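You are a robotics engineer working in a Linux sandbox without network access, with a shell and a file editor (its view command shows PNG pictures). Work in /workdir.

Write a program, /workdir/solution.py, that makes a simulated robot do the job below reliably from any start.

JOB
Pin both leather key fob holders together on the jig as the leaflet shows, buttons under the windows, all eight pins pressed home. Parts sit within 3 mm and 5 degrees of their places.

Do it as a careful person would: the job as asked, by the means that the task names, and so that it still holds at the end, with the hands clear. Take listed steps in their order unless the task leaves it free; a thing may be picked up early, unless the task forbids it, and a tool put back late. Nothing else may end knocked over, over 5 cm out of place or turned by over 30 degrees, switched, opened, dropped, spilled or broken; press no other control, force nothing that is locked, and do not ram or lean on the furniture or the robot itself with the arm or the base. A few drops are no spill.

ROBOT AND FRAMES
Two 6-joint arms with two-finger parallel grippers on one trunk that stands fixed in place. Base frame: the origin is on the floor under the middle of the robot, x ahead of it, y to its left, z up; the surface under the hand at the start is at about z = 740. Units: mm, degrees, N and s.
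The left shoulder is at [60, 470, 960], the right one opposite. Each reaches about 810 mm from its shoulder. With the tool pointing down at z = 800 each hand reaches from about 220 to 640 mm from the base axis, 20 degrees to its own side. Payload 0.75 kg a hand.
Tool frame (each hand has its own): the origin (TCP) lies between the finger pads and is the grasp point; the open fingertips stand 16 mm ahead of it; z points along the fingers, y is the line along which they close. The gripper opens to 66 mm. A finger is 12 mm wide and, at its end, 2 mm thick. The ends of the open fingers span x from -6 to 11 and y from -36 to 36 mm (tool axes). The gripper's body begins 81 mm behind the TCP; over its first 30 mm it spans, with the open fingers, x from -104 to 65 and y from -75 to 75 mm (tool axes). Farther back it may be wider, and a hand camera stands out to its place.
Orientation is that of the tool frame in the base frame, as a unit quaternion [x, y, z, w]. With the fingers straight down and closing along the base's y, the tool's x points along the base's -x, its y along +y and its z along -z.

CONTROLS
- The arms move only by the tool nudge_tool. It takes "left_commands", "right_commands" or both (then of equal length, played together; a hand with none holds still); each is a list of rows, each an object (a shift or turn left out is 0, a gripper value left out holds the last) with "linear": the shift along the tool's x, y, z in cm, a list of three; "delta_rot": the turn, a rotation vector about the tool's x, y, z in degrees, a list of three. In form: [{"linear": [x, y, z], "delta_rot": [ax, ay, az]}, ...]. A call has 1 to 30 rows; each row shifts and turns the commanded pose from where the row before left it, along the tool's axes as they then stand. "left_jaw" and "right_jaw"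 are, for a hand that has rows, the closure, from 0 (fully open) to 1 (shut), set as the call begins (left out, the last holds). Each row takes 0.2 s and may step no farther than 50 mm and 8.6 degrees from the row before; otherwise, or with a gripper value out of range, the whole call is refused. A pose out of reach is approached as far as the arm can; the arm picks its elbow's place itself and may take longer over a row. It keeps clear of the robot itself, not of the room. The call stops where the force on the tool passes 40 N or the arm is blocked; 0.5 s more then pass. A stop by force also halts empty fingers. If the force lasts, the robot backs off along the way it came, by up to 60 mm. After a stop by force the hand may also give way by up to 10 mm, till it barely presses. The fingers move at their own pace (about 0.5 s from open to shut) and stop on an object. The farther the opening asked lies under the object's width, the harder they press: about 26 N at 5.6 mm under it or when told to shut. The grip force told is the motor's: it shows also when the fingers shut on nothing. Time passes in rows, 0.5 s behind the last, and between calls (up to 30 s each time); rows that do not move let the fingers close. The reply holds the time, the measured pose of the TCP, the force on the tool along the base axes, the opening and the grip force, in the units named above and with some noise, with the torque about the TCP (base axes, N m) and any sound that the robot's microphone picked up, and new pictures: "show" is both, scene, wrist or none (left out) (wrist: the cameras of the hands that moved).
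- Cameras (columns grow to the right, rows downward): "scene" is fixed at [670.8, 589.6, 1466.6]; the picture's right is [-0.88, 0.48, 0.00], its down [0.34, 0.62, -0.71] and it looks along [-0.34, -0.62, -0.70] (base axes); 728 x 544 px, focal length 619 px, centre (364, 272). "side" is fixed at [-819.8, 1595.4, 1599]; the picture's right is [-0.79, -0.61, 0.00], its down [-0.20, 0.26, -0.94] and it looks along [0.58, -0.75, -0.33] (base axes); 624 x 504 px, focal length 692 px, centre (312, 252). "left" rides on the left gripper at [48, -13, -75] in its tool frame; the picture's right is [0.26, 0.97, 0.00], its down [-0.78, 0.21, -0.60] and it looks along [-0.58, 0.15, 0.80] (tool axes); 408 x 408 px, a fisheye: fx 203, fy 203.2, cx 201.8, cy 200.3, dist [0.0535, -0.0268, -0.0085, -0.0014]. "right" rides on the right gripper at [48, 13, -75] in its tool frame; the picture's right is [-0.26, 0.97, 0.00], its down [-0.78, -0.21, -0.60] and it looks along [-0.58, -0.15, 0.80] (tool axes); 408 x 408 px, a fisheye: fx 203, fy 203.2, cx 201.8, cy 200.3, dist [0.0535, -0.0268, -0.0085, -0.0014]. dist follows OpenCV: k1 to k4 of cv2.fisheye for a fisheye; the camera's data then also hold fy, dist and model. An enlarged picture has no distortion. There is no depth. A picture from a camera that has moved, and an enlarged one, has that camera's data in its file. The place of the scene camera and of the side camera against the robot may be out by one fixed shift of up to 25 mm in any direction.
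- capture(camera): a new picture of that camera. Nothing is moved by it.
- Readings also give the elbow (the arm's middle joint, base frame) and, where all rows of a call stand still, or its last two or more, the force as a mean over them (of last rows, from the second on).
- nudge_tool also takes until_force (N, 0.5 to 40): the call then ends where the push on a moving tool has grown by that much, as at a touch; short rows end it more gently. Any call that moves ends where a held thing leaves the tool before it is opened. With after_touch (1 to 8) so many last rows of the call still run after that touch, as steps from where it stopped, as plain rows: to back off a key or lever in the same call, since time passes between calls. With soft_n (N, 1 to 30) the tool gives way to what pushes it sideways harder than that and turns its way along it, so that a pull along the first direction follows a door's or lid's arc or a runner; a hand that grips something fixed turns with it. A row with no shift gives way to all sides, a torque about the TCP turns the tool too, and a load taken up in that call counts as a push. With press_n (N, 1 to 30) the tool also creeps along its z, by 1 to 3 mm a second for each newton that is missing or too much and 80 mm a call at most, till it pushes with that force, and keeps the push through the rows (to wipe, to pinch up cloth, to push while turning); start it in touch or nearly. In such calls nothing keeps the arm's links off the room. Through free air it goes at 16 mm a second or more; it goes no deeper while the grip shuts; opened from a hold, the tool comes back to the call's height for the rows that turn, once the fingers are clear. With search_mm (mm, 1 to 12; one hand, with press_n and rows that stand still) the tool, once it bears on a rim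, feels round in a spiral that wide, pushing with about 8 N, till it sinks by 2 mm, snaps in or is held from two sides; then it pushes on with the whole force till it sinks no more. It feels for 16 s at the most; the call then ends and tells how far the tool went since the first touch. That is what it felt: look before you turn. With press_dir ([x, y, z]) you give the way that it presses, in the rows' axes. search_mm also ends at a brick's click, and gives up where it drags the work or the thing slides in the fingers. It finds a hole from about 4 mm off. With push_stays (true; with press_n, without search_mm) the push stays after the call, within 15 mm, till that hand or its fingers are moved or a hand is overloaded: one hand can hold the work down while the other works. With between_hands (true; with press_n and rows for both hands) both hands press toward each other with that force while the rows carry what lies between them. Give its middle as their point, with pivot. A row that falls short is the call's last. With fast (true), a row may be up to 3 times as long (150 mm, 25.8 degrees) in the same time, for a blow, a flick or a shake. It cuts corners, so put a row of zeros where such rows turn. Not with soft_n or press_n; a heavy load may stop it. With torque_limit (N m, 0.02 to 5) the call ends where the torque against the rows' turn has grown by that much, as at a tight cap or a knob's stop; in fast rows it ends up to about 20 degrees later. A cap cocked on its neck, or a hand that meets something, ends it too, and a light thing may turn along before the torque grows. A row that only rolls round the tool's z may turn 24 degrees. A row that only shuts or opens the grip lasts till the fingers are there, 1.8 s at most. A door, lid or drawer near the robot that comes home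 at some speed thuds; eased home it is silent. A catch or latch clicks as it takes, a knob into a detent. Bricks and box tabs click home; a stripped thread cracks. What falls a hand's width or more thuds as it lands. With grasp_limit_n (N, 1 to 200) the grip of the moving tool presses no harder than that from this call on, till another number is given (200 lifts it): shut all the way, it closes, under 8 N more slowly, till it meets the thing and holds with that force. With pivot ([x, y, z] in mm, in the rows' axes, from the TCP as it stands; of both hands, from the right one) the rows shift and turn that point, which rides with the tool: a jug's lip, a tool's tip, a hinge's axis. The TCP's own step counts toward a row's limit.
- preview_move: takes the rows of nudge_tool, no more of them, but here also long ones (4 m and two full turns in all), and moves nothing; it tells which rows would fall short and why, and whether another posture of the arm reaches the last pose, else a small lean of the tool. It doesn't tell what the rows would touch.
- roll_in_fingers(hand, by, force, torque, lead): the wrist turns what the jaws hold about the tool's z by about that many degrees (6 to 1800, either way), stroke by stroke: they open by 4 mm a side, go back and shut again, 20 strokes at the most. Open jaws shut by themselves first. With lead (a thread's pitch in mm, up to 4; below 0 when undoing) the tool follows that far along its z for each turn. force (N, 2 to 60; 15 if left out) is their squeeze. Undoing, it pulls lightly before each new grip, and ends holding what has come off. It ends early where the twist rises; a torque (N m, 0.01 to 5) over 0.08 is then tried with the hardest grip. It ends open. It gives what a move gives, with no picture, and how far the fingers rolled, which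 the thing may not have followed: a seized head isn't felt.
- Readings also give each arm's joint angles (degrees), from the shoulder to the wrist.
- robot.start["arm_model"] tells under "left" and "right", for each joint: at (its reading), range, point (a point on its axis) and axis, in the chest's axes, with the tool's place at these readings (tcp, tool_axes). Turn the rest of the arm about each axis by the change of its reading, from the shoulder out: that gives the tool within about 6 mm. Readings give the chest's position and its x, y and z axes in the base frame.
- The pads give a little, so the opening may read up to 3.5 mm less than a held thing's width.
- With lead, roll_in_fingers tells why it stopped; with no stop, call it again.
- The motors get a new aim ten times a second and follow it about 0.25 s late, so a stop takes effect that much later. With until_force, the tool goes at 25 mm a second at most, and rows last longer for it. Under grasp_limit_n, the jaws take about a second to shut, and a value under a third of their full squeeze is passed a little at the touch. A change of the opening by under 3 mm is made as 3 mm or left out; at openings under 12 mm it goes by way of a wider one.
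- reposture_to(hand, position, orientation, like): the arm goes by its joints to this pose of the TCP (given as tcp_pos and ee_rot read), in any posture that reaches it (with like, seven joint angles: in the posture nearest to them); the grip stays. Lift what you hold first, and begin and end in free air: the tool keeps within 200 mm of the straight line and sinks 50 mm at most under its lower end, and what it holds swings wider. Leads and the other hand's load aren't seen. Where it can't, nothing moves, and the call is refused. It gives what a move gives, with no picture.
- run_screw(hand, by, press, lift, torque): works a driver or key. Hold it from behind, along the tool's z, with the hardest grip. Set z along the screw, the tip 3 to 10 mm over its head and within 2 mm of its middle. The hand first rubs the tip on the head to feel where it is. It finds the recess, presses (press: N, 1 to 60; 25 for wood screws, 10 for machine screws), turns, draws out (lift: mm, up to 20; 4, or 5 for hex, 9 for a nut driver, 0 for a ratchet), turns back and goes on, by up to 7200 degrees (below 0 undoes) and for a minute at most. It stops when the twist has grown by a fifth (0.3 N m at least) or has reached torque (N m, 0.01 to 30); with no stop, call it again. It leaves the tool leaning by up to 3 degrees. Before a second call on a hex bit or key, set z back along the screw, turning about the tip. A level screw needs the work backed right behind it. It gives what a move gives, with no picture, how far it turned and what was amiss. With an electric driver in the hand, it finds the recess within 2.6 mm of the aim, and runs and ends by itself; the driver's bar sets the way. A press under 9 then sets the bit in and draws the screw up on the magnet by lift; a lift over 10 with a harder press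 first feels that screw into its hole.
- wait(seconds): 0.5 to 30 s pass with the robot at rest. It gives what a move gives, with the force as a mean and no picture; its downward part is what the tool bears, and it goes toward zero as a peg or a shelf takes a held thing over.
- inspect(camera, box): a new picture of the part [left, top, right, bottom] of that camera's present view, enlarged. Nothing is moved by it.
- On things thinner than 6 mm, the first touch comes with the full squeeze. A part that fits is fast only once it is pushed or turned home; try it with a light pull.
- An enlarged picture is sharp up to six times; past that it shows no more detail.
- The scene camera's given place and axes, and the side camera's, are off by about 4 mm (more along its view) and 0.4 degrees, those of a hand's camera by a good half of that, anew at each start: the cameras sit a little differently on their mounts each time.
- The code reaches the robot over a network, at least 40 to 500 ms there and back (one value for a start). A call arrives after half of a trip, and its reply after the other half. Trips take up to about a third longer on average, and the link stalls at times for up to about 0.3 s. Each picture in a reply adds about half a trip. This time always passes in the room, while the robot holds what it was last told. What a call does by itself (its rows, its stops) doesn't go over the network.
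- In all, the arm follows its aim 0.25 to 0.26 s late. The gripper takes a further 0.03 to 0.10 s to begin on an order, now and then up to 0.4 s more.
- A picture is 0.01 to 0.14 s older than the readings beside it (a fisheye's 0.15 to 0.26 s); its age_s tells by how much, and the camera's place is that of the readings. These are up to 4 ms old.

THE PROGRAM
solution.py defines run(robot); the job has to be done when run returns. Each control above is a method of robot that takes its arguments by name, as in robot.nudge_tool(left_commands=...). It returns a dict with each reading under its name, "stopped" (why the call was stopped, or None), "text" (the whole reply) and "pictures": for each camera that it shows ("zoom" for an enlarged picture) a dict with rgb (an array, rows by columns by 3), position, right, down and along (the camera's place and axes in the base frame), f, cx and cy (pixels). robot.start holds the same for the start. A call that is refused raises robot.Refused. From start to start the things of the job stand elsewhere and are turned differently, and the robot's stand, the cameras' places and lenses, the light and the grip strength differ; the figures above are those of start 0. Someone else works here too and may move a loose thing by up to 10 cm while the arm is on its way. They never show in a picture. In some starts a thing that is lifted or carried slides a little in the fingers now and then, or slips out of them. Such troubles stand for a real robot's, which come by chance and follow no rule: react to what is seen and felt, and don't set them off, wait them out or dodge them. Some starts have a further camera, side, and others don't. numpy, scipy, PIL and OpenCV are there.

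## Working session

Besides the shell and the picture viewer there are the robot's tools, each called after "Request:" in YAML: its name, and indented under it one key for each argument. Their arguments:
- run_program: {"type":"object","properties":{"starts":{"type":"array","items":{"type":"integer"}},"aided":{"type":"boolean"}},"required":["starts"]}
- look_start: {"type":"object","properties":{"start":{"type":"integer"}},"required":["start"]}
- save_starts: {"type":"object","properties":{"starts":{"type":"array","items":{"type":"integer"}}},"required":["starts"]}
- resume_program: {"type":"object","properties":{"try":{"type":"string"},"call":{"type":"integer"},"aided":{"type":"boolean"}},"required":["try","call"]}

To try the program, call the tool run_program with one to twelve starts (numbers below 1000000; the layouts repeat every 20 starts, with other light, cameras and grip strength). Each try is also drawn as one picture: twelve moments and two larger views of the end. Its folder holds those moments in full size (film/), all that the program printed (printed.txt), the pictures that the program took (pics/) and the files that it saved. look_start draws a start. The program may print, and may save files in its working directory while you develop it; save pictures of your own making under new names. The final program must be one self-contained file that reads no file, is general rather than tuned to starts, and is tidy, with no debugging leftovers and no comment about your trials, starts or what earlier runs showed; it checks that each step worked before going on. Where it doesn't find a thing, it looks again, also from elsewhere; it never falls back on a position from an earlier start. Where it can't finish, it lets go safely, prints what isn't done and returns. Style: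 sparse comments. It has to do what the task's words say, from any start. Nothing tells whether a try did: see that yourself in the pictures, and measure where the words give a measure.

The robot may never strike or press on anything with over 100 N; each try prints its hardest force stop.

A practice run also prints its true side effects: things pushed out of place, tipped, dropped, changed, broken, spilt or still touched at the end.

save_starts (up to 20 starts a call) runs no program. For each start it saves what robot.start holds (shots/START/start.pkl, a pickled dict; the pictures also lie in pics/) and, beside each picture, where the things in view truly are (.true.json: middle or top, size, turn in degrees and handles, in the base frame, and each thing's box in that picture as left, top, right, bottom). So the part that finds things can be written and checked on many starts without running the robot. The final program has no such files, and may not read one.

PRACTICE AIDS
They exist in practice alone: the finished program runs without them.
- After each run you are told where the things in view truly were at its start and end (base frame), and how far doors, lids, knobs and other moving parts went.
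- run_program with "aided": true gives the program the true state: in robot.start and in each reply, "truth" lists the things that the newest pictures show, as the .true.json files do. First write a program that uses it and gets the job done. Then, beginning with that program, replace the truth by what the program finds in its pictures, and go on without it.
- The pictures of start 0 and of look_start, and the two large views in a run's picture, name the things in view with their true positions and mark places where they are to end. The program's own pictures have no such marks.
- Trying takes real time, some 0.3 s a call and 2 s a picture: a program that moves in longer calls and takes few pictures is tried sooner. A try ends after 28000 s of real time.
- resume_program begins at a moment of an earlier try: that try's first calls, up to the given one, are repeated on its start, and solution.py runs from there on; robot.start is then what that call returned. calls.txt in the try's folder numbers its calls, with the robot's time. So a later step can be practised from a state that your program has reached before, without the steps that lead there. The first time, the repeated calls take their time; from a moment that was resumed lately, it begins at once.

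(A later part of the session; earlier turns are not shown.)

```bash
cd /workdir; cat src/g_job.py
```

```text
# ---------------------------------------------------------------- the job

# For each part: how high over its place it is lined up, and how far aside it may be let go and may lie.
FITS = {"plain shell": (7, 1.4, 1.6), "remote": (8, 1.1, 3.5), "welt": (11, 0.8, 1.3), "window shell": (9, 1.1, 2.0)}
HOVER = 14
TIP = np.array([0, 0, PIN_TIP])
CORNERS = [(x, y, 0) for x, y in HOLES]
SNAP = 4.5  # the last of a pin's way, which takes a firm push
FEED = PIN_COLLAR - PIN_TIP - SNAP
LOOKOUTS = [(-100, 190), (-100, 0), (110, 0), (110, 190), (110, 360), (-100, 380), (0, 100), (-190, 300), (0, 480)]


class Job:
    def __init__(self, robot):
        self.robot, self.bench = robot, Bench(robot)
        self.active, self.leg, self.setbacks = None, None, 0
        self.laid, self.pinned, self.pressed = set(), {}, set()
        self.tries = {(side, x, y): 0 for x, y in HOLES for side in (1, -1)}
        self.lost_at, self.doubted, self.in_vain = None, None, []

    # ---- looking about

    def park(self, arm):
        q = arm.chain.inverse(pose([340, arm.sign * 470, 1010], tool_axes(0, 10, -90 * arm.sign)))
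        travel(self.bench, arm, q)

    def use(self, arm):
        """One arm works at a time; the other waits at its side."""
        if self.active not in (None, arm):
            self.park(self.active)
        self.active = arm

    def hover(self, arm, x, y, height=1000):
        """Puts the camera over a place on the board, looking down, as nearly as the arm reaches."""
        self.use(arm)
        eye = apply(self.bench.board.pose, [x, y, height])
        out = eye[:2] - arm.chain.shoulder[:2]
        for short in range(0, 400, 20):
            R = tool_axes(math.degrees(math.atan2(out[1], out[0])) + 35 * arm.sign, 35, 180)
            q = arm.calibration.joints_for(pose(eye - np.r_[short * unit(out), 0] - R @ arm.camera[:3, 3], R))
            if arm.chain.room(q) > 8:
                break
        travel(self.bench, arm, q, opening=66)

    def survey(self):
        bench = self.bench
        for arm in bench.arms:
            arm.follow([arm.chain.inverse(pose([340, arm.sign * 470, 1040], tool_axes(0, 10, -90 * arm.sign)))], opening=66)
        pictures = [self.robot.start["pictures"][camera] for camera in ("scene", "left", "right")]
        bench.find_kit([View(p) for p in pictures + [self.robot.capture(camera="scene")["pictures"]["scene"]]])
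        for arm in bench.arms:
            self.get_bearings(arm)
            for x, y in ((0, 290), (0, 80), (-170, 80), (-170, 290)):
                self.hover(arm, x, arm.sign * y)
                bench.seek_missing(arm, bench.look(arm, insist=False)[0])
        bench.platform.pose = pose(np.mean([arm.calibration.x[18:21] for arm in bench.arms], axis=0))
        self.search()

    def get_bearings(self, arm):
        """Learns where the hand truly is, and how its camera sits."""
        for x, y in ((0, 290), (-40, 200), (20, 120)):
            try:
                self.hover(arm, x, arm.sign * y)
                self.bench.look(arm)
                return self.bench.measure_fingers(arm)
            except Trouble as trouble:
                print(f"Trying again: {trouble}.")
        raise Trouble(f"the {arm.side} hand can't get its bearings")

    def search(self):
        """Looks for what is missing, round where it was last seen and then all over the bench."""
        bench = self.bench
        places = [(x, k * y, k) for k in (self.active.sign, -self.active.sign) for x, y in LOOKOUTS]
        if self.lost_at is not None:
            x, y, _ = apply(inv(bench.board.pose), self.lost_at)
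            places = [(x + dx, y + dy, self.active.sign) for dx, dy in ((-20, 0), (-70, -70), (-70, 70), (60, 0))] + places
        for x, y, sign in places:
            if not bench.missing and len(bench.pins) == 8:
                break
            arm = bench.arms[sign < 0]
            self.hover(arm, x, y, 960)
            bench.seek_missing(arm, bench.look(arm, insist=False)[0])
        self.lost_at = None

    def forget(self, body):
        self.bench.loose.remove(body)
        self.laid.discard(body)
        self.lost_at = body.at

    def lose(self, body, why):
        self.forget(body)
        raise Trouble(f"the {body} {why}")

    # ---- steering

    def approach(self, arm, T, height, **options):
        arm.aim = T
        travel(self.bench, arm, arm.calibration.joints_for(shifted(T, height * UP)), **options)

    def line_up(self, arm, T, points, gate, tolerance):
        """Brings points of the tool to gate mm over their places at T, always coming from above."""
        centre = np.mean(points, axis=0)
        for n in range(4):
            aside, above = arm.miss(T, points)
            if aside < tolerance + 0.12 * n and abs(above - gate) < 1.6:
                return
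            turned = np.linalg.norm(gap_between(arm.pose, T)[3:] * [0.4, 0.4, 1])
            if above < gate + 1 + aside or turned > tolerance + 0.4:
                way = [shifted(arm.pose, 6 * UP)] if above < gate + 2 else []
                way += [shifted(T, (gate + height) * UP) for height in (21, 12)]
                if arm.follow([arm.calibration.joints_for(M) for M in way], free=above > gate - 2):
                    raise Trouble(f"the {arm.side} hand met something")
            arm.sink(centre, apply(T, centre) + gate * UP)

    def steer(self, arm, see, gate, tolerance):
        """Lines the hand up till new pictures agree. see() gives its goal, and the points of it that matter."""
        for n in range(5):
            T, points = see()
            aside, above = arm.miss(T, points)
            if aside < tolerance + 0.3 + 0.15 * n and abs(above - gate) < 2.5:
                return T, points
            self.line_up(arm, T, points, gate, tolerance)
        raise Trouble(f"the {arm.side} hand could not be lined up")

    def rise(self, arm, height=25, aside=np.zeros(3)):
        start = arm.pose
        way = [4 * UP, 4 * UP + aside] if aside.any() else []
        way += [aside + h * UP for h in np.linspace(0, height, 4)[1:]]
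        arm.follow([arm.calibration.joints_for(shifted(start, shift)) for shift in way], free=False)

    def push(self, arm, point, goal, limit):
        """Pushes the point down to goal. Returns how high over it the point got.

        While it is held up, it leans toward the goal and pushes harder, to the force that limit(height) allows.
        """
        force, lean, above = 0.0, np.zeros(3), (apply(arm.pose, point) - goal)[2]
        for _ in range(30):
            if above < 0.6 or force > limit(above):
                break
            arm.trim(point, goal + lean + max(above - 2.5, -0.8) * UP, 0.9, 0.7, force)
            miss = apply(arm.pose, point) - goal
            before, above = above, miss[2]
            if before - above < 0.9 and above >= 0.6:
                force += max(limit(above) / 6.5, 0.9)
                lean = np.clip(lean - miss * [0.7, 0.7, 0], -3, 3)
            else:
                lean *= 0.3
        for force in np.arange(force - 14, 2, -14).tolist() + [0] * (force > 2):
            arm.trim(point, goal + above * UP, 0.9, 0, force)
        return above

    # ---- picking up and putting down

    def pick(self, leg):
        bench, arm, body, tool, opening = self.bench, leg.arm, leg.body, leg.grasp.tools, leg.grasp.opening
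        self.use(arm)
        body.pose, terrain = leg.source, bench.terrain(body)
        gate = np.clip(1 - bench.terrain().clearance(arm, (body.pose @ tool)[None], opening, 4)[0], 5, 22)
        self.approach(arm, body.pose @ tool, gate + HOVER, opening=opening)

        def see():
            if not bench.spy(arm, body):
                self.lose(body, "is no longer where it was")
            if np.isinf(cheapest(arm, terrain, (body.pose @ tool)[None, None], opening, slack=3)[0][0]):
                arm.aim = None
                raise Trouble(f"the {body} needs another grasp")
            return body.pose @ tool, [PAD + [0, k * opening / 3, 0] for k in (1, -1)]

        tolerance = min(0.25 * (opening - leg.grasp.width), 1.5)
        T, _ = self.steer(arm, see, gate, tolerance)
        arm.sink(PAD, apply(T, PAD) + 0.3 * UP, 0)
        arm.home_in(PAD, apply(T, PAD), min(tolerance, 1.2), 0.7, 0)
        arm.set_jaws(0)
        if abs(arm.gap + 1.5 - leg.grasp.width) > 3:
            arm.set_jaws(opening)
            raise Trouble(f"the fingers missed the {body}")
        arm.held, arm.hold, self.leg, self.setbacks = body, inv(arm.pose) @ body.pose, leg, 0
        arm.hold[1, 3] = inv(tool)[1, 3]
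        self.rise(arm, aside=way_out(bench, arm))

    def watch(self, leg, height, points, marks, aim=None):
        """Carries the held thing to a height over its place; returns a function that sees where the hand must go."""
        bench, arm, body = self.bench, leg.arm, leg.body
        self.approach(arm, leg.place @ inv(arm.hold), height + HOVER)
        terrain, sightings = bench.terrain(), []

        def see():
            views = bench.look(arm, lambda: np.vstack([corners_of(arm.riders()[-1], 4), marks]), insist=leg.last)
            sightings.append(bench.measure_hold(arm, views))
            if arm.gap < 3:
                raise Trouble(f"the {body} has slipped out of the fingers")
            if leg.last and not any(sightings[-2:]):
                raise Trouble(f"the {body} can't be made out in the fingers")
            if aim:
                aim(views)
            elif leg.last:
                bench.sharpen(arm, views, [b for b in bench.bodies() if b.kind != "pin"])
            T = leg.place @ inv(arm.hold)
            if np.isinf(cheapest(arm, terrain, T[None, None], self.leg.grasp.opening, slack=12 - 9 * leg.last)[0][0]):
                raise Trouble(f"the {body} has slid in the fingers")
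            return T, apply(arm.hold, points)
        return see

    def release(self, arm):
        arm.riders()
        arm.set_jaws(self.leg.grasp.opening)
        arm.held = None
        self.rise(arm)

    def set_down(self, leg):
        """Puts the held thing on a free place."""
        arm, body = leg.arm, leg.body
        T, (centre,) = self.watch(leg, 0, [(0, 0, 0)], corners_of(Body(body.kind, body.shape, leg.place), 4))()
        self.line_up(arm, T, [centre], 5, 3)
        arm.sink(centre, apply(T, centre) + 0.6 * UP, 0)
        self.release(arm)
        body.pose = shifted(body.pose, (leg.place[2, 3] - body.at[2]) * UP)

    def drag(self, bodies):
        """Rolls or draws one of these things into the open with the shut fingertips on its top."""
        bench = self.bench
        plans = [(plan_drag(bench, body, self.in_vain), body) for body in bodies]
        (cost, arm, tool, top, shift), body = min(plans, key=lambda p: p[0][0])
        if np.isinf(cost):
            self.lose(body, "is out of reach")
        self.use(arm)
        self.approach(arm, shifted(tool, top), 20, opening=40)
        start = body.at
        if not bench.spy(arm, body):
            self.lose(body, "is no longer where it was")
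        top, start, point, lead = top + body.at - start, body.at, inv(tool)[:3, 3], np.zeros(3)
        if can_roll(body) and tool[2, 2] < -0.92:
            point, lead = PAD, np.array([4 * tool[:3, 0] @ unit(shift), 0, 0])
        arm.set_jaws(0)
        self.line_up(arm, shifted(tool, top - apply(tool, point + lead)), [point + lead], 3, 1.2)
        for k in (0, 0, 0.33, 0.67, 1):
            arm.trim(point + (1 - 2 * k) * lead, top + k * shift, 1, 0, 2.5)
        self.rise(arm)
        arm.set_jaws(40)
        if not bench.spy(arm, body, 1.4 * shift):
            self.lose(body, "has got away")
        if math.dist(body.at, start) < 2.5:
            self.in_vain.append((start, shift))
            raise Trouble(f"the {body} did not budge")

    def bring(self, bodies, may_finish=True):
        """Takes one of these like things a step toward its goal; what is already in hand comes first."""
        bench, arm = self.bench, self.active
        if arm.held:
            may_finish = may_finish and arm.held in bodies and self.leg.last and self.setbacks < 5
            leg = Planner(bench, [arm.held], self.goal_of(arm.held)).go_on(arm, self.leg.grasp.opening, may_finish)
            if leg is None:
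                raise Trouble(f"there is no place for the {arm.held}")
        else:
            leg = Planner(bench, bodies, self.goal_of(bodies[0])).fetch(may_finish)
            if leg is None:
                return self.drag(bodies)
            self.pick(leg)
        if not leg.last:
            self.set_down(leg)
        elif leg.body.kind == "pin":
            self.insert(leg, self.next_hole())
        else:
            self.lay(leg)

    # ---- stacking the parts

    def goal_of(self, body):
        if body.kind == "pin":
            return shifted(self.home_of(self.next_hole()), SNAP * UP)
        return self.bench.place_of(body.kind, body.side)

    def lay(self, leg):
        arm, body = leg.arm, leg.body
        gate, tolerance, _ = FITS[body.kind]
        see = self.watch(leg, gate, CORNERS, corners_of(Body(body.kind, body.shape, leg.place), 4))
        T, points = self.steer(arm, see, gate, 1.0)
        centre = np.mean(points, axis=0)
        for n in range(4):
            self.push(arm, centre, apply(T, centre) + 0.7 * UP, lambda left: 2)
            aside, above = arm.miss(T, points)
            if n == 3 or (aside < tolerance + 0.15 * n and above < 2.2):
                break
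            self.line_up(arm, T, points, gate, 1.0)
            if above >= 2.2:
                T, points = self.steer(arm, see, gate, 0.8)
                centre = np.mean(points, axis=0)
        self.release(arm)
        body.pose = shifted(body.pose, (leg.place[2, 3] - body.at[2]) * UP)
        if not self.seated(arm, body):
            raise Trouble(f"the {body} does not sit right")
        self.laid.add(body)

    def seated(self, arm, body):
        """Measures whether a part sits on the jig as it should."""
        bench, before = self.bench, body.pose
        views = bench.look(arm, corners_of(body, 6), body)
        bench.sharpen(arm, views, bench.fixed)
        for shift, angle in ((1.5, 2), (5, 8)):
            if sure(fit_body(views, body, bench.bodies(arm), spread_of(shift, angle), 4), 0.6, 100):
                break
            body.pose = before
        else:
            self.lose(body, "is not where it was put")
        off = apply(body.pose, CORNERS) - apply(self.goal_of(body), CORNERS)
        level = off[:, 2].mean() < 1.2 and lean_of(body.pose) < 3.5 if body.kind == "remote" else off[:, 2].max() < 2
        return level and np.hypot(off[:, 0], off[:, 1]).max() < FITS[body.kind][2]

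    def check_stack(self, side):
        """Goes through a stack from the top, and takes off what does not sit right."""
        bench, arm = self.bench, self.bench.arms[side < 0]
        nest = bench.place_of("plain shell", side)[:3, 3]
        stack = [b for b in bench.parts.values() if b.side == side and b in bench.loose and math.dist(b.at, nest) < 45]
        for body in sorted(stack, key=lambda b: -LAYERS[b.kind])[:1]:
            if body not in self.laid or self.active.held:
                return self.bring([body], False)
            self.hover(arm, -40, side * NEST_Y, 930)
            if not self.seated(arm, body):
                return self.laid.remove(body)
        self.doubted = None

    # ---- pinning

    def next_hole(self):
        return min(self.tries, key=lambda hole: (hole in self.pinned, self.tries[hole] // 6))

    def home_of(self, hole):
        side, x, y = hole
        return self.bench.place_of("window shell", side) @ pose([x, y, FLANGE - PIN_COLLAR])

    def insert(self, leg, hole):
        """Feeds the held pin into its hole with a light push, and lets go once it is through the leather."""
        bench, arm, pin, home, side = self.bench, leg.arm, leg.body, self.home_of(hole), hole[0]
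        shell, n = bench.parts["window shell", side], self.tries[hole]
        unpinned = all(other[0] != side for other in self.pinned)
        self.tries[hole] += 1

        def mouth_of(kind):
            return np.r_[apply(bench.parts[kind, side].pose, [*hole[1:], 0])[:2], home[2, 3] + PIN_COLLAR]

        def aim(views):
            bench.sharpen(arm, views, bench.fixed)
            seen = bench.track(arm, views, shell)
            if unpinned and (not seen or math.dist(mouth_of("window shell")[:2], home[:2, 3]) > 5):
                self.doubted = side if self.setbacks else None
                raise Trouble(f"the {shell} is not where it was laid")
            leg.place = pose([*mouth_of("window shell")[:2], leg.place[2, 3]], leg.place[:3, :3])

        see = self.watch(leg, FEED + 3.5, [TIP], mouth_of("window shell") + box((-16, 16), (-16, 16), [0]), aim)
        _, (tip,) = self.steer(arm, see, FEED + 3.5, 0.7)
        plain, welt, window = map(mouth_of, ("plain shell", "welt", "window shell"))
        if self.push(arm, tip, window - 1.6 * UP, lambda left: 2) > 1.2:
            raise Trouble("the pin missed its hole")
        middle = 0.3 * plain + 0.7 * welt + np.clip(0.4 * (window - welt), -0.4, 0.4)
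        middle += 0.7 * (n > 1) * rot_z(137 * n)[:, 0]
        if math.dist(middle, window) > 1:
            arm.trim(tip, middle - 1.8 * UP, 0.9, 0.7, 0)
        above = self.push(arm, tip, middle - FEED * UP, lambda left: 5.5 if left > 10.5 else 10.5 if left > 4.5 else 7.5)
        if above > 4.5:
            self.doubted = side if unpinned and n % 4 == 3 else None
            raise Trouble(f"the pin was held up {FEED - above:.0f} mm into its hole")
        self.release(arm)
        pin.pose = spun_like(shifted(home, (SNAP + max(above, 0)) * UP), pin.pose)
        views = bench.look(arm, corners_of(pin, 10), pin)
        result = fit_body(views, pin, bench.bodies(arm), spread_of([0.5, 0.5, 3], [2, 2, 0.01]), 4, middle)
        if not sure(result, 0.42, 25) or math.dist(apply(pin.pose, TIP)[:2], home[:2, 3]) > 2.8:
            self.lose(pin, "does not stand in its hole")
        self.pinned[hole] = pin

    def press(self, hole):
        """Presses a pin home with the shut fingertips."""
        bench, pin, home = self.bench, self.pinned[hole], self.home_of(hole)
        end = apply(home, PIN_TOP * UP)
        top = end + (pin.at - home[:3, 3])[2] * UP
        _, arm, tool = best_touch(bench, bench.terrain(pin), [end], [180])
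        self.use(arm)
        point = inv(tool)[:3, 3]
        self.approach(arm, shifted(tool, top), HOVER, opening=0)
        bench.look(arm)
        self.line_up(arm, shifted(tool, top), [point], 2, 1.1)
        arm.sounds.clear()
        above = self.push(arm, point, end - 3 * UP, lambda left: 17 if "snap" in arm.sounds and left < 5 else 36) - 3
        self.rise(arm)
        if above > 1.8:
            pin.pose = shifted(home, above * UP)
            raise Trouble(f"a pin stands {above:.0f} mm proud")
        pin.pose = home
        if above < -2.2 and "snap" not in arm.sounds:
            self.lose(self.pinned.pop(hole), "is not in its hole")
        self.pressed.add(hole)

    # ---- the leaflet's steps

    def attempt(self, step, *what):
        """Takes a step; after one that went wrong, gets clear and notes whether the hand has lost its load."""
        try:
            if self.lost_at is not None and not self.active.held:
                return self.search()
            step(*what)
        except Trouble as trouble:
            print(f"Trying again: {trouble}.")
            arm, self.setbacks = self.active, self.setbacks + 1
            arm.snags += [] if arm.aim is None else [arm.aim]
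            arm.note(self.robot.wait(seconds=0.5))
            if arm.held and arm.gap < 3:
                self.forget(arm.riders()[-1])
                arm.held = None
            self.rise(arm, 20)
        self.active.aim = None

    def advance(self):
        bench = self.bench
        due = [bench.parts[kind, side] for kind in LAYERS for side in (1, -1) if bench.parts[kind, side] not in self.laid]
        if self.doubted:
            return self.check_stack(self.doubted)
        if not due and len(self.pinned) == 8:
            return self.press(min(self.pinned.keys() - self.pressed))
        at_hand = [body for body in due[:1] or bench.pins if body in bench.loose and body not in self.pinned.values()]
        if at_hand or self.active.held:
            self.bring(at_hand)
        else:
            self.search()

    @property
    def progress(self):
        return len(self.laid) + len(self.pinned) + len(self.pressed)

    def work(self):
        self.survey()
        for _ in range(8):
            pins = [pin for pin in self.bench.pins if boxed_in(self.bench, pin)]
            if not pins and self.lost_at is None:
                break
            self.attempt(self.bring, pins, False)
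        best = idle = 0
        while len(self.pressed) < 8 and idle < 20:
            self.attempt(self.advance)
            best, idle = max(best, self.progress), 0 if self.progress > best else idle + 1

    def finish(self):
        """Puts down whatever is still held, presses the pins that stand, and takes the hands away."""
        arm = self.active
        if arm is None:
            return
        for _ in range(3):
            if arm.held:
                self.attempt(self.bring, [], False)
        if arm.held:
            self.release(arm)
        self.lost_at = None
        for hole in sorted(self.pinned.keys() - self.pressed):
            self.attempt(self.press, hole)
        self.park(self.active)

    def report(self):
        undone = [f"the {body} is not on the jig" for body in self.bench.parts.values() if body not in self.laid]
        undone += [f"{8 - len(self.pressed)} of the eight pins are not pressed home"] * (len(self.pressed) < 8)
        print("Not done: " + "; ".join(undone) + "." if undone else "Both holders are pinned, all eight pins home.")


def run(robot):
    job = Job(robot)
    for stage in (job.work, job.finish):
        try:
            stage()
        except (Trouble, robot.Refused) as trouble:
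            print(f"Giving up: {trouble}.")
    job.report()
```

```bash
cd /workdir; cat dev/hooks.py dev/state.py dev/mk.sh dev/x.sh dev/res.sh; cat /tmp/t6.py /tmp/t8.py
```

```text
# ==== dev hooks
import pickle, time, traceback, functools
np.set_printoptions(precision=2,suppress=True,linewidth=220)
_out=open('dbg.txt','w'); _n=[0]; JOB=[None]; _calls=[0]; _t=[0]; _pic=[None]; _last=[None]
def P(*a): print('[%d]'%_calls[0],*[round(float(x),2) if isinstance(x,(float,np.floating)) else x for x in a],file=_out,flush=True)
def overlay(v,bodies,scene,spacing=3):
    e=Edges(v,bodies,scene,3,spacing); im=v.rgb.astype(np.uint8).copy()
    if len(e):
        ok=((e.peaks>0.25)&(np.abs(e.places)<1.5)).any(1)
        for p,o in zip(e.uv,ok): cv2.circle(im,(int(round((p[0]-.5)*16)),int(round((p[1]-.5)*16))),11,(0,255,255) if o else (255,0,0),-1,cv2.LINE_AA,4)
    return im
def save(tag,v,bodies,scene):
    _n[0]+=1; f='o%03d_%s.jpg'%(_n[0],tag); cv2.imwrite(f,overlay(v,bodies,scene+[b for b in bodies if b not in scene])[...,::-1]); return f
def rel(b):
    M=inv(JOB[0].bench.board.pose)@b.pose
    if b.kind=='pin': return '%s at %s head %.0f pitch %.1f'%(b,M[:3,3].round(1),np.degrees(np.arctan2(-M[1,2],-M[0,2])),np.degrees(np.arcsin(-np.clip(M[2,2],-1,1))))
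    return '%s at %s rot %s'%(b,M[:3,3].round(1),turn_of(M[:3,:3]).round(1))
def describe(T):
    z=T[:3,2]; return 'head %.0f tilt %.0f camz %.1f yz %.1f'%(np.degrees(np.arctan2(z[1],z[0])),np.degrees(np.arccos(-z[2])),T[2,0],T[2,1])
def sh(): return '%.2f/%d'%(_last[0].share,_last[0].count)
def hook(cls,name):
    def deco(f):
        old=getattr(cls,name); setattr(cls,name,lambda *a,**k:f(old,*a,**k)); return f
    return deco
_fit=fit
def fit(*a,**k):
    _last[0]=_fit(*a,**k); return _last[0]
_known=[]
def truth_log(tr):
    tr=tr['things'] if isinstance(tr,dict) else tr
    held=[a.pose@a.hold for a in JOB[0].bench.arms if a.held] if JOB[0] else []
    for t in tr:
        c=np.array(t.get('centre',t.get('top',[0,0,0])),float); y=t.get('yaw',0) or 0; ti=t.get('tilt',0) or 0
        if any(n==t['name'] and np.abs(c-k).max()<1.5 and (abs((y-ky+180)%360-180)<1.5 or ('pin' in n and (ti<30 or ti>150))) and abs(ti-kt)<2.5 for n,k,ky,kt in _known): continue
        if any(np.linalg.norm(M[:3,3]-c)<22 for M in held) and c[2]>800: continue
        _known.append((t['name'],c,y,ti))
        if _calls[0]>0: P('      truth',t['name'],c,'yaw',y,'tilt',ti)
class Spy:
    def __init__(s,r):
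        s.r=r; s.start=r.start; s.Refused=r.Refused; s.truth=r.start.get('truth')
        if s.truth: truth_log(s.truth)
    def __getattr__(s,n):
        def f(**k):
            r=getattr(s.r,n)(**k); _calls[0]+=1; _t[0]=r.get('t',_t[0])
            if r.get('truth'): s.truth=r['truth']; truth_log(r['truth'])
            extra=[l for l in r['text'].split('\n') if not l.startswith(('left','right','chest','t:','stops so far')) and n in ('nudge_tool','wait')]
            if extra or r.get('stopped'): P('  !!',r.get('stopped'),extra)
            return r
        return f
@hook(Bench,'register')
def _(old,self,arm,views,marks,*a):
    T=arm.pose; r=old(self,arm,views,marks,*a); g=gap_between(T,arm.pose)
    P('    reg' if r else '    REGFAIL',arm.side,g,sh(),save('reg',views[0],marks,self.bodies(arm)) if not r or np.abs(g[:3]).max()>2.5 else ''); return r
@hook(Bench,'picture')
def _(old,self,arm,around=None):
    _pic[0]=old(self,arm,around); return _pic[0]
@hook(Bench,'measure_fingers')
def _(old,self,arm):
    c=arm.camera
    try: old(self,arm)
    finally: P('fingers',gap_between(c,arm.camera),sh(),save('fing',_pic[0],arm.fingers,self.bodies(arm)))
@hook(Bench,'confirm')
def _(old,self,arm,body,place,wide):
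    ok=old(self,arm,body,place,wide); sc=self.bodies(arm)
    r=fit_body([_pic[0]],body,sc,spread_of(.001,.001),1) if ok else Fit()
    P(' confirm',ok,rel(body) if ok else '%s %s'%(body,place[:3,3]-self.board.at),'%.2f/%d'%(r.share,r.count),save('conf',_pic[0],[body] if ok else [self.board],sc)); return ok
@hook(Bench,'measure_hold')
def _(old,self,arm,views):
    h=arm.hold; r=old(self,arm,views)
    P('    hold' if r else '    HOLDFAIL',gap_between(h,arm.hold),sh(),'gap',arm.gap,save('hold',views[-1],[arm.held]+self.fixed,self.bodies(arm)) if not r or arm.held.kind!='pin' or not JOB[0].leg.last else ''); return r
@hook(Bench,'sharpen')
def _(old,self,arm,views,marks):
    T=arm.pose; old(self,arm,views,marks); P('    sharp',gap_between(T,arm.pose),sh())
@hook(Bench,'refit')
def _(old,self,arm,views,body,*a):
    r=old(self,arm,views,body,*a); _fits.append('%.2f/%d'%(r[0].share,r[0].count)); return r
_fits=[]
@hook(Bench,'spy')
def _(old,self,arm,body,*a):
    M=body.pose; del _fits[:]; r=old(self,arm,body,*a)
    P('    spy' if r else '    SPYFAIL',gap_between(M,body.pose),_fits,save('spy',_pic[0],[body]+arm.fingers,self.bodies(arm))); return r
@hook(Bench,'track')
def _(old,self,arm,views,body):
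    M=body.pose; r=old(self,arm,views,body)
    P('    track' if r else '    TRACKFAIL',gap_between(M,body.pose),'off',gap_between(self.place_of(body.kind,body.side),body.pose),sh(),save('track',views[-1],[arm.held,body]+self.fixed,self.bodies(arm))); return r
@hook(Arm,'home_in')
def _(old,self,point,goal,*a,**k):
    m=apply(self.pose,point)-goal; n=_calls[0]; r=old(self,point,goal,*a,**k); P('    home_in',m,'->',apply(self.pose,point)-goal,_calls[0]-n,'calls',r); return r
@hook(Arm,'sink')
def _(old,self,point,goal,*a):
    m=apply(self.pose,point)-goal; n=_calls[0]; _trail[0]=[]
    try: return old(self,point,goal,*a)
    finally: P('    sink',a,m,'->',apply(self.pose,point)-goal,_calls[0]-n,'calls',np.array(_trail[0])-goal[2]); _trail[0]=None
_trail=[None]
@hook(Arm,'trim')
def _(old,self,point,goal,w,o=0,push=None):
    old(self,point,goal,w,o,push)
    if _trail[0] is not None: _trail[0].append(apply(self.pose,point)[2])
    if _pushing[0] is not None: P('      push',push,apply(self.pose,point)-_pushing[0][0],'dF',(force_of(self)-_pushing[0][1]).round())
    elif push: P('      trim',push,apply(self.pose,point)-goal)
def force_of(a): return np.array(a.reply.get(a.side+'_mean force',a.reply[a.side+'_ft_force']),float)
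_pushing=[None]
@hook(Job,'push')
def _(old,self,arm,point,goal,*a):
    _pushing[0]=(goal,force_of(arm))
    try: r=old(self,arm,point,goal,*a)
    finally: _pushing[0]=None
    P('  PUSHED',r); return r
@hook(Job,'steer')
def _(old,self,arm,*a):
    T,pts=old(self,arm,*a); P('   steered',np.array(arm.miss(T,pts)),gap_between(T,arm.pose)[3:]); return T,pts
@hook(Arm,'set_jaws')
def _(old,self,o,**k):
    r=old(self,o,**k); P('    jaws',o,self.gap,self.reply[self.side+'_gripper_force']); return r
@hook(Job,'pick')
def _(old,self,L):
    P('PICK',L.arm.side,rel(L.body),describe(L.source@L.grasp.tools),'w',L.grasp.width,'open',L.grasp.opening,'cost',L.cost,'last',L.last); return old(self,L)
@hook(Job,'set_down')
def _(old,self,L):
    P('STOP',L.body,(L.place[:3,3]-self.bench.board.at).round(),describe(L.place@inv(L.arm.hold))); return old(self,L)
@hook(Job,'lay')
def _(old,self,L):
    P('LAY',L.body,describe(L.place@inv(L.arm.hold))); return old(self,L)
@hook(Job,'insert')
def _(old,self,L,hole):
    P('INSERT',hole,self.tries[hole],describe(L.place@inv(L.arm.hold))); _pic[0]=None
    try: old(self,L,hole)
    finally:
        if not L.arm.held: P('RESULT pin',L.body.at-self.home_of(hole)[:3,3],'lean',lean_of(L.body.pose),sh(),save('pin',_pic[0],[L.body],self.bench.bodies(L.arm)))
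@hook(Job,'seated')
def _(old,self,arm,body):
    try: return old(self,arm,body)
    finally: P('RESULT',body,gap_between(self.bench.place_of(body.kind,body.side),body.pose),sh(),save('result',_pic[0],[body,self.bench.jig],self.bench.bodies(arm)))
@hook(Job,'press')
def _(old,self,hole):
    P('PRESS',hole); old(self,hole)
@hook(Job,'drag')
def _(old,self,bodies):
    P('DRAG',[rel(b) for b in bodies])
    try: old(self,bodies)
    finally: P('DRAGGED',[rel(b) for b in bodies],self.active.side,describe(self.active.pose))
@hook(Job,'rise')
def _(old,self,arm,*a,**k):
    if np.any(k.get('aside',0)): P('  WAYOUT',k['aside'])
    old(self,arm,*a,**k)
@hook(Job,'hover')
def _(old,self,arm,*a):
    P('  hover',arm.side,np.round(a)); old(self,arm,*a)
@hook(Job,'attempt')
def _(old,self,*a):
    snapshot(self); return old(self,*a)
_print=print
def print(*a,**k):
    if 'file' not in k: P('TROUBLE' if a[0].startswith(('Trying','Giving')) else 'SAYS',*a)
    _print(*a,**k)
_run=run
_Job=Job
def run(robot):
    global Job
    t=time.process_time()
    if 'STATE' in globals():
        job=restore(robot,STATE); job.survey=lambda:None
    else: job=JOB[0]=_Job(Spy(robot))
    Job=lambda r:job
    try: _run(job.robot)
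    except Exception: P('FAILED',traceback.format_exc())
    for a in job.bench.arms: P('friction',a.friction.x)
    P('END cpu',time.process_time()-t,'t',_t[0])
def snapshot(job):
    b=job.bench; ix=b.loose.index
    st=dict(call=_calls[0],fixed=[x.pose for x in b.fixed],leaflet=b.leaflet.pose,platform=b.platform.pose,
      loose=[(x.kind,x.side,x.pose) for x in b.loose],active=b.arms.index(job.active) if job.active else None,
      pinned={h:ix(p) for h,p in job.pinned.items()},laid=[ix(x) for x in job.laid],
      more={k:getattr(job,k) for k in ('pressed','tries','lost_at','doubted','in_vain','setbacks')},leg=job.leg and (float(job.leg.grasp.opening),job.leg.last),
      arms=[dict(x=a.calibration.x,P=a.calibration.P,camera=a.camera,friction=dict(a.friction.__dict__),command=a.command,chain=dict(a.chain.__dict__),
                 lens={k:v for k,v in a.lens.__dict__.items() if k!='rgb'},held=ix(a.held) if a.held else None,hold=a.hold,snags=a.snags,posture=a.calibration.posture) for a in b.arms])
    pickle.dump(st,open('ck%04d.pkl'%_calls[0],'wb'))
def restore(robot,st):
    spy=Spy(robot); start=dict(robot.start); _calls[0]=st['call']
    dummy=dict(rgb=np.zeros((408,408,3)),f=200,cx=200,cy=200,right=[1,0,0],down=[0,1,0],along=[0,0,1],position=[0,0,0])
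    start['pictures']={'left':dummy,'right':dummy}; spy.start=start
    job=JOB[0]=_Job(spy); b=job.bench
    for x,M in zip(b.fixed,st['fixed']): x.pose=M
    b.leaflet.pose,b.platform.pose,b.loose=st['leaflet'],st['platform'],[]
    for k,s,M in st['loose']:
        x=Body('pin',b.pin_shape,M,s) if k=='pin' else b.parts[k,s]; x.pose=M; b.loose.append(x)
    for a,d in zip(b.arms,st['arms']):
        a.chain.__dict__.update(d['chain']); a.lens.__dict__.update(d['lens']); a.note(start); a.snags=d['snags']; a.calibration.posture=d['posture']
        a.calibration.x,a.calibration.P,a.camera,a.command,a.hold=d['x'],d['P'],d['camera'],d['command'],d['hold']; a.friction.__dict__.update(d['friction'] if 'gearing' in d['friction'] else {})
        a.held=None if d['held'] is None else b.loose[d['held']]
    job.active=None if st['active'] is None else b.arms[st['active']]
    job.pinned={h:b.loose[i] for h,i in st.get('pinned',{}).items()}; job.laid={b.loose[i] for i in st['laid']}; job.__dict__.update(st['more'])
    if st['leg']: job.leg=Leg(0,job.active,job.active.held,Grasps(pose(),0,st['leg'][0],0),None,None,st['leg'][1])
    return job
class FakeRobot:
    def __init__(s,n): s.start=pickle.load(open(f'/workdir/shots/{n%20}/start.pkl','rb'))
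def load_bench(d):
    n=int(d.split('start')[-1]); b=Bench(FakeRobot(n)); st=pickle.load(open(d+'/state.pkl','rb'))
    for x in b.fixed: x.pose=st['board']@x.pose
    b.leaflet.pose=st['leaflet']; b.loose=[]
    for k,s,M in st['loose']:
        x=Body('pin',b.pin_shape,M) if k=='pin' else b.parts[k,s]; x.pose=M; b.loose.append(x)
    for a,(x,P,c) in zip(b.arms,st['cal']): a.calibration.x,a.calibration.P,a.camera=x,P,c
    b.platform.pose=pose(np.mean([a.calibration.x[18:21] for a in b.arms],axis=0))
    return b
def describe(T):
    z=T[:3,2]; return 'head %4.0f tilt %3.0f camz %.1f'%(np.degrees(np.arctan2(z[1],z[0])),np.degrees(np.arccos(-z[2])),T[2,0])
def load_views(d):
    """Saved looks: (side, views, bodies)"""
    out=[]; n=int(d.split('start')[-1]); b=Bench(FakeRobot(n))
    for r in pickle.load(open(d+'/views.pkl','rb')):
        if not r['views']: continue
        vs=[]
        for v in r['views']:
            w=View.__new__(View); w.__dict__.update(v); w.rgb=cv2.imdecode(v['rgb'],1).astype(np.float32); vs.append(w)
        arm=b.arms[r['side']=='right']; sc=[]; racks=[x for x in b.fixed if x.kind=='rack']
        for k,s,M in r['bodies']:
            shape=b.pin_shape if k=='pin' else b.parts[k,s].shape if k in LAYERS else [x for x in b.fixed+[b.leaflet,b.platform,arm.palm]+arm.fingers if x.kind==k and x.side==s][0].shape
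            sc.append(Body(k,shape,M,s))
        out.append((r,vs,sc))
    return out
def truth_things(n):
    import glob,json
    out=[]
    for f in sorted(glob.glob(f'/workdir/shots/{n%20}/pics/*.true.json')):
        for t in json.load(open(f))['things']:
            if not any(t['name']==o['name'] and t['centre']==o['centre'] for o in out): out.append(t)
    return out
def true_bench(n):
    b=Bench(FakeRobot(n)); O=pose(origin_of(n))
    for x in b.fixed+b.loose: x.pose=O@x.pose
    ref=load_bench('runs/012_start%d'%{470:0,520:2,570:13}[int(O[0,3])]); b.leaflet.pose=O@inv(ref.board.pose)@ref.leaflet.pose
    rem=[t for t in truth_things(n) if t['name']=='car remote']
    for t,s in zip(rem,(1,-1)):
        x=b.parts['remote',s]; x.pose=pose(t['centre'],rot_z(t['yaw'])); b.loose.append(x)
    for t in truth_things(n):
        if t['name']=='stitching pin':
            R=rot_z(t['yaw']+90)@rot_y(t['tilt']); b.loose.append(Body('pin',b.pin_shape,pose(t['centre']+R[:,2]*14,R)))
    return b
def stack(b):
    for (k,s),x in b.parts.items():
        x.pose=b.place_of(k,s)
        if x not in b.loose: b.loose.append(x)
def relp(b,p):
    M=inv(b.board.pose)@p.pose
    return '%s head %.0f pitch %.0f'%(M[:3,3].round(),np.degrees(np.arctan2(-M[1,2],-M[0,2])),np.degrees(np.arcsin(np.clip(-M[2,2],-1,1))))
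def load_ck(d,call):
    """The job at a checkpoint, on a robot that records its rows."""
    n=int(d.split('start')[-1]); st=pickle.load(open('%s/ck%04d.pkl'%(d,call),'rb'))
    job=Job(FakeRobot(n)); b=job.bench
    for x,M in zip(b.fixed,st['fixed']): x.pose=M
    b.leaflet.pose,b.platform.pose,b.loose=st['leaflet'],st['platform'],[]
    for k,s,M in st['loose']:
        x=Body('pin',b.pin_shape,M,s) if k=='pin' else b.parts[k,s]; x.pose=M; b.loose.append(x)
    for a,e in zip(b.arms,st['arms']):
        a.chain.__dict__.update(e['chain']); a.lens.__dict__.update(e['lens']); a.snags=e['snags']; a.calibration.posture=e['posture']
        a.calibration.x,a.calibration.P,a.camera,a.command,a.hold=e['x'],e['P'],e['camera'],e['command'],e['hold']; a.friction.__dict__.update(e['friction'])
        a.held=None if e['held'] is None else b.loose[e['held']]; a.q=e['posture'].copy(); a.gap=50
    job.active=None if st['active'] is None else b.arms[st['active']]
    job.pinned={h:b.loose[i] for h,i in st.get('pinned',{}).items()}; job.laid={b.loose[i] for i in st['laid']}; job.__dict__.update(st['more'])
    if st['leg']: job.leg=Leg(0,job.active,job.active.held,Grasps(pose(),0,st['leg'][0],0),None,None,st['leg'][1])
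    return job
#!/bin/bash
# build solution.py from the src modules plus an experiment
cd /workdir; cat src/[a-${UPTO:-z}]_*.py "$@" > solution.py; python -c "import ast;ast.parse(open('solution.py').read())"
#!/bin/bash
# run a dev script on top of the src modules
cd /workdir; f=$(mktemp /tmp/x_XXXX.py); cat src/[a-${UPTO:-z}]_*.py dev/dbg.py dev/scene0.py dev/state.py "$1" > $f; shift; python $f "$@"; rm $f
#!/bin/bash
# dev/res.sh RUNDIR CALL script : build solution.py that resumes from a checkpoint
cd /workdir; python - "$1" "$2" > /tmp/_state.py <<'X'
import sys,base64,zlib
print("import base64,zlib\nSTATE=pickle.loads(zlib.decompress(base64.b64decode(%r)))"%base64.b64encode(zlib.compress(open('%s/ck%04d.pkl'%(sys.argv[1],int(sys.argv[2])),'rb').read())))
X
shift; shift; dev/mk.sh dev/hooks.py /tmp/_state.py "$@"
for n in sys.argv[1:]:
    b=load_bench('runs/'+n); t=time.time(); print('start',n,len(b.pins),'boxed',[relp(b,p) for p in b.pins if boxed_in(b,p)],'%.1fs'%(time.time()-t))
    def bring(bodies,goal,fin=True):
        for k in range(7):
            t=time.time()
            L=Planner(b,bodies,goal).fetch(fin)
            if L is None:
                (cost,arm,tool,top,shift),body=min([(plan_drag(b,x,[]),x) for x in bodies],key=lambda p:p[0][0])
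                print('   DRAG',relp(b,body),'%.1f'%cost,arm.side,describe(tool),shift.round(),'%.1fs'%(time.time()-t))
                if np.isinf(cost): return body
                body.pose=shifted(body.pose,0.8*shift); continue
            if not L.last or L.cost>8: print('  ',L.body,L.arm.side,'last' if L.last else 'STOP %s'%(L.place[:2,3]-b.board.at[:2]).round(),'%.1f'%L.cost,relp(b,L.body),describe(L.source@L.grasp.tools),'|',describe(L.place@L.grasp.tools),L.grasp.width,L.grasp.opening,'%.1fs'%(time.time()-t))
            L.body.pose=L.place
            if L.last or not fin: return L.body
        print('   !!!! stuck'); return bodies[0]
    goal=lambda s,hx,hy:b.place_of('window shell',s)@pose([hx,hy,FLANGE-PIN_COLLAR+4.5])
    for _ in range(5):
        pins=[p for p in b.pins if boxed_in(b,p)]
        if pins: bring(pins,goal(1,*HOLES[0]),False)
    print('  -- parts')
    for kind in LAYERS:
        for s in (1,-1):
            if b.parts[kind,s] in b.loose: bring([b.parts[kind,s]],b.place_of(kind,s))
    stack(b); free=b.pins
    for hx,hy in HOLES:
        for s in (1,-1):
            if not free: break
            p=bring(free,goal(s,hx,hy))
            if p: free.remove(p)
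def explore(d,call,key):
    job=load_ck(d,call); b=job.bench; body=b.parts[key]; print(d,call,body,body.at,yaw_of(body.pose),lean_of(body.pose),'leaflet',b.leaflet.at,yaw_of(b.leaflet.pose))
    ter=b.terrain(body)
    way,tilt,roll,along,sway=grid((0,1),range(-70,71,5),(0,180),(-2,-1,0,1,2),range(-45,46,15))
    yaw,width,opening,low,cost=np.array(PINCHES['remote'])[way.astype(int)].T
    across=hinge(2,yaw)@hinge(0,sway); R=across@hinge(1,180-tilt)@hinge(2,roll); a=np.radians(tilt)
    tip=np.column_stack([along*6+2*np.sin(a),0*a,low+5*np.abs(np.sin(a))])
    T=body.pose@pose(np.einsum('nij,nj->ni',across,tip)-R@PAD,R)
    for arm in b.arms:
        print(arm.side,'shoulder',arm.chain.shoulder+arm.calibration.x[18:21],arm.chain.lengths)
        q=arm.calibration.joints_for(T); room=arm.chain.room(q); i=np.flatnonzero(room>-3); cl=ter.clearance(arm,T[i],width[i]+6)
        room40=arm.chain.room(arm.calibration.joints_for(shifted(T,40*UP)))
        o=np.argsort(-np.minimum(cl+3,room[i]))[:10]
        for k in o: j=i[k]; print('  way',way[j],'tilt',tilt[j],'roll',roll[j],'along',along[j],'sway',sway[j],'room %.1f %.1f clear %.1f'%(room[j],room40[j],cl[k]),q[j].round(),describe(T[j]))
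explore('runs/037_start17',262,('remote',1))
explore('runs/037_start31',273,('remote',1))
explore('runs/037_start31',293,('remote',1))
```

```bash
cd /workdir; for d in runs/037_*; do echo "== $d $(wc -l < $d/calls.txt) calls"; grep -h TROUBLE $d/dbg.txt | sed 's/^\[[0-9]*\] TROUBLE//' | sed 's/[0-9]\+ mm/N mm/' | sort | uniq -c | sort -rn | head -8; done; ls runs/037_start8 | grep -v jpg | grep -v pkl; sed -n 200,206p runs/037_start8/calls.txt | cut -c1-600; python -c "import mujoco" ; python -c "import pybullet"
```

```text
== runs/037_start17 324 calls
     10  Trying again: the black remote is out of reach.
      3  Trying again: the brass pin is no longer where it was.
      1  Trying again: the right hand was held up.
== runs/037_start18 1147 calls
== runs/037_start19 1169 calls
== runs/037_start20 1522 calls
      2  Trying again: the pin was held up N mm into its hole.
      1  Trying again: the tan window shell is not where it was laid.
      1  Trying again: the right hand was held up.
      1  Trying again: the brass pin needs another grasp.
      1  Trying again: the brass pin is no longer where it was.
== runs/037_start23 1236 calls
      1  Trying again: the pin missed its hole.
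== runs/037_start27 2151 calls
      9  Trying again: the pin was held up N mm into its hole.
      6  Trying again: the brown welt does not sit right.
      2  Trying again: the tan window shell has slid in the fingers.
== runs/037_start31 431 calls
      8  Trying again: the black remote is out of reach.
      3  Trying again: the black remote did not budge.
      1  Trying again: the green plain shell does not sit right.
== runs/037_start32 804 calls
      5  Trying again: the green window shell did not budge.
      1  Trying again: the right arm was stopped on its way.
      1  Trying again: the green window shell needs another grasp.
== runs/037_start33 1575 calls
      3  Trying again: the black remote did not budge.
      2  Trying again: the tan window shell is not where it was laid.
      2  Trying again: the brown welt is no longer where it was.
      2  Trying again: the brown welt does not sit right.
      2  Trying again: the brass pin needs another grasp.
      2  Trying again: the brass pin is out of reach.
      1  Trying again: the tan window shell is not where it was put.
      1  Trying again: the tan plain shell is not where it was put.
== runs/037_start35 1242 calls
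      2  Trying again: the brass pin is no longer where it was.
      1  Trying again: the right hand was held up.
== runs/037_start5 110 calls
      1  Trying again: the left arm was stopped on its way.
== runs/037_start8 1124 calls
calls.txt
dbg.txt
film
film.png
pics
printed.txt
solution.py
200 327.0 s capture
201 327.3 s inspect
202 329.2 s nudge_tool
203 330.7 s nudge_tool
204 332.2 s nudge_tool
205 333.7 s nudge_tool
206 335.3 s nudge_toolTraceback (most recent call last):
  File "<string>", line 1, in <module>
    import pybullet
ModuleNotFoundError: No module named 'pybullet'
```

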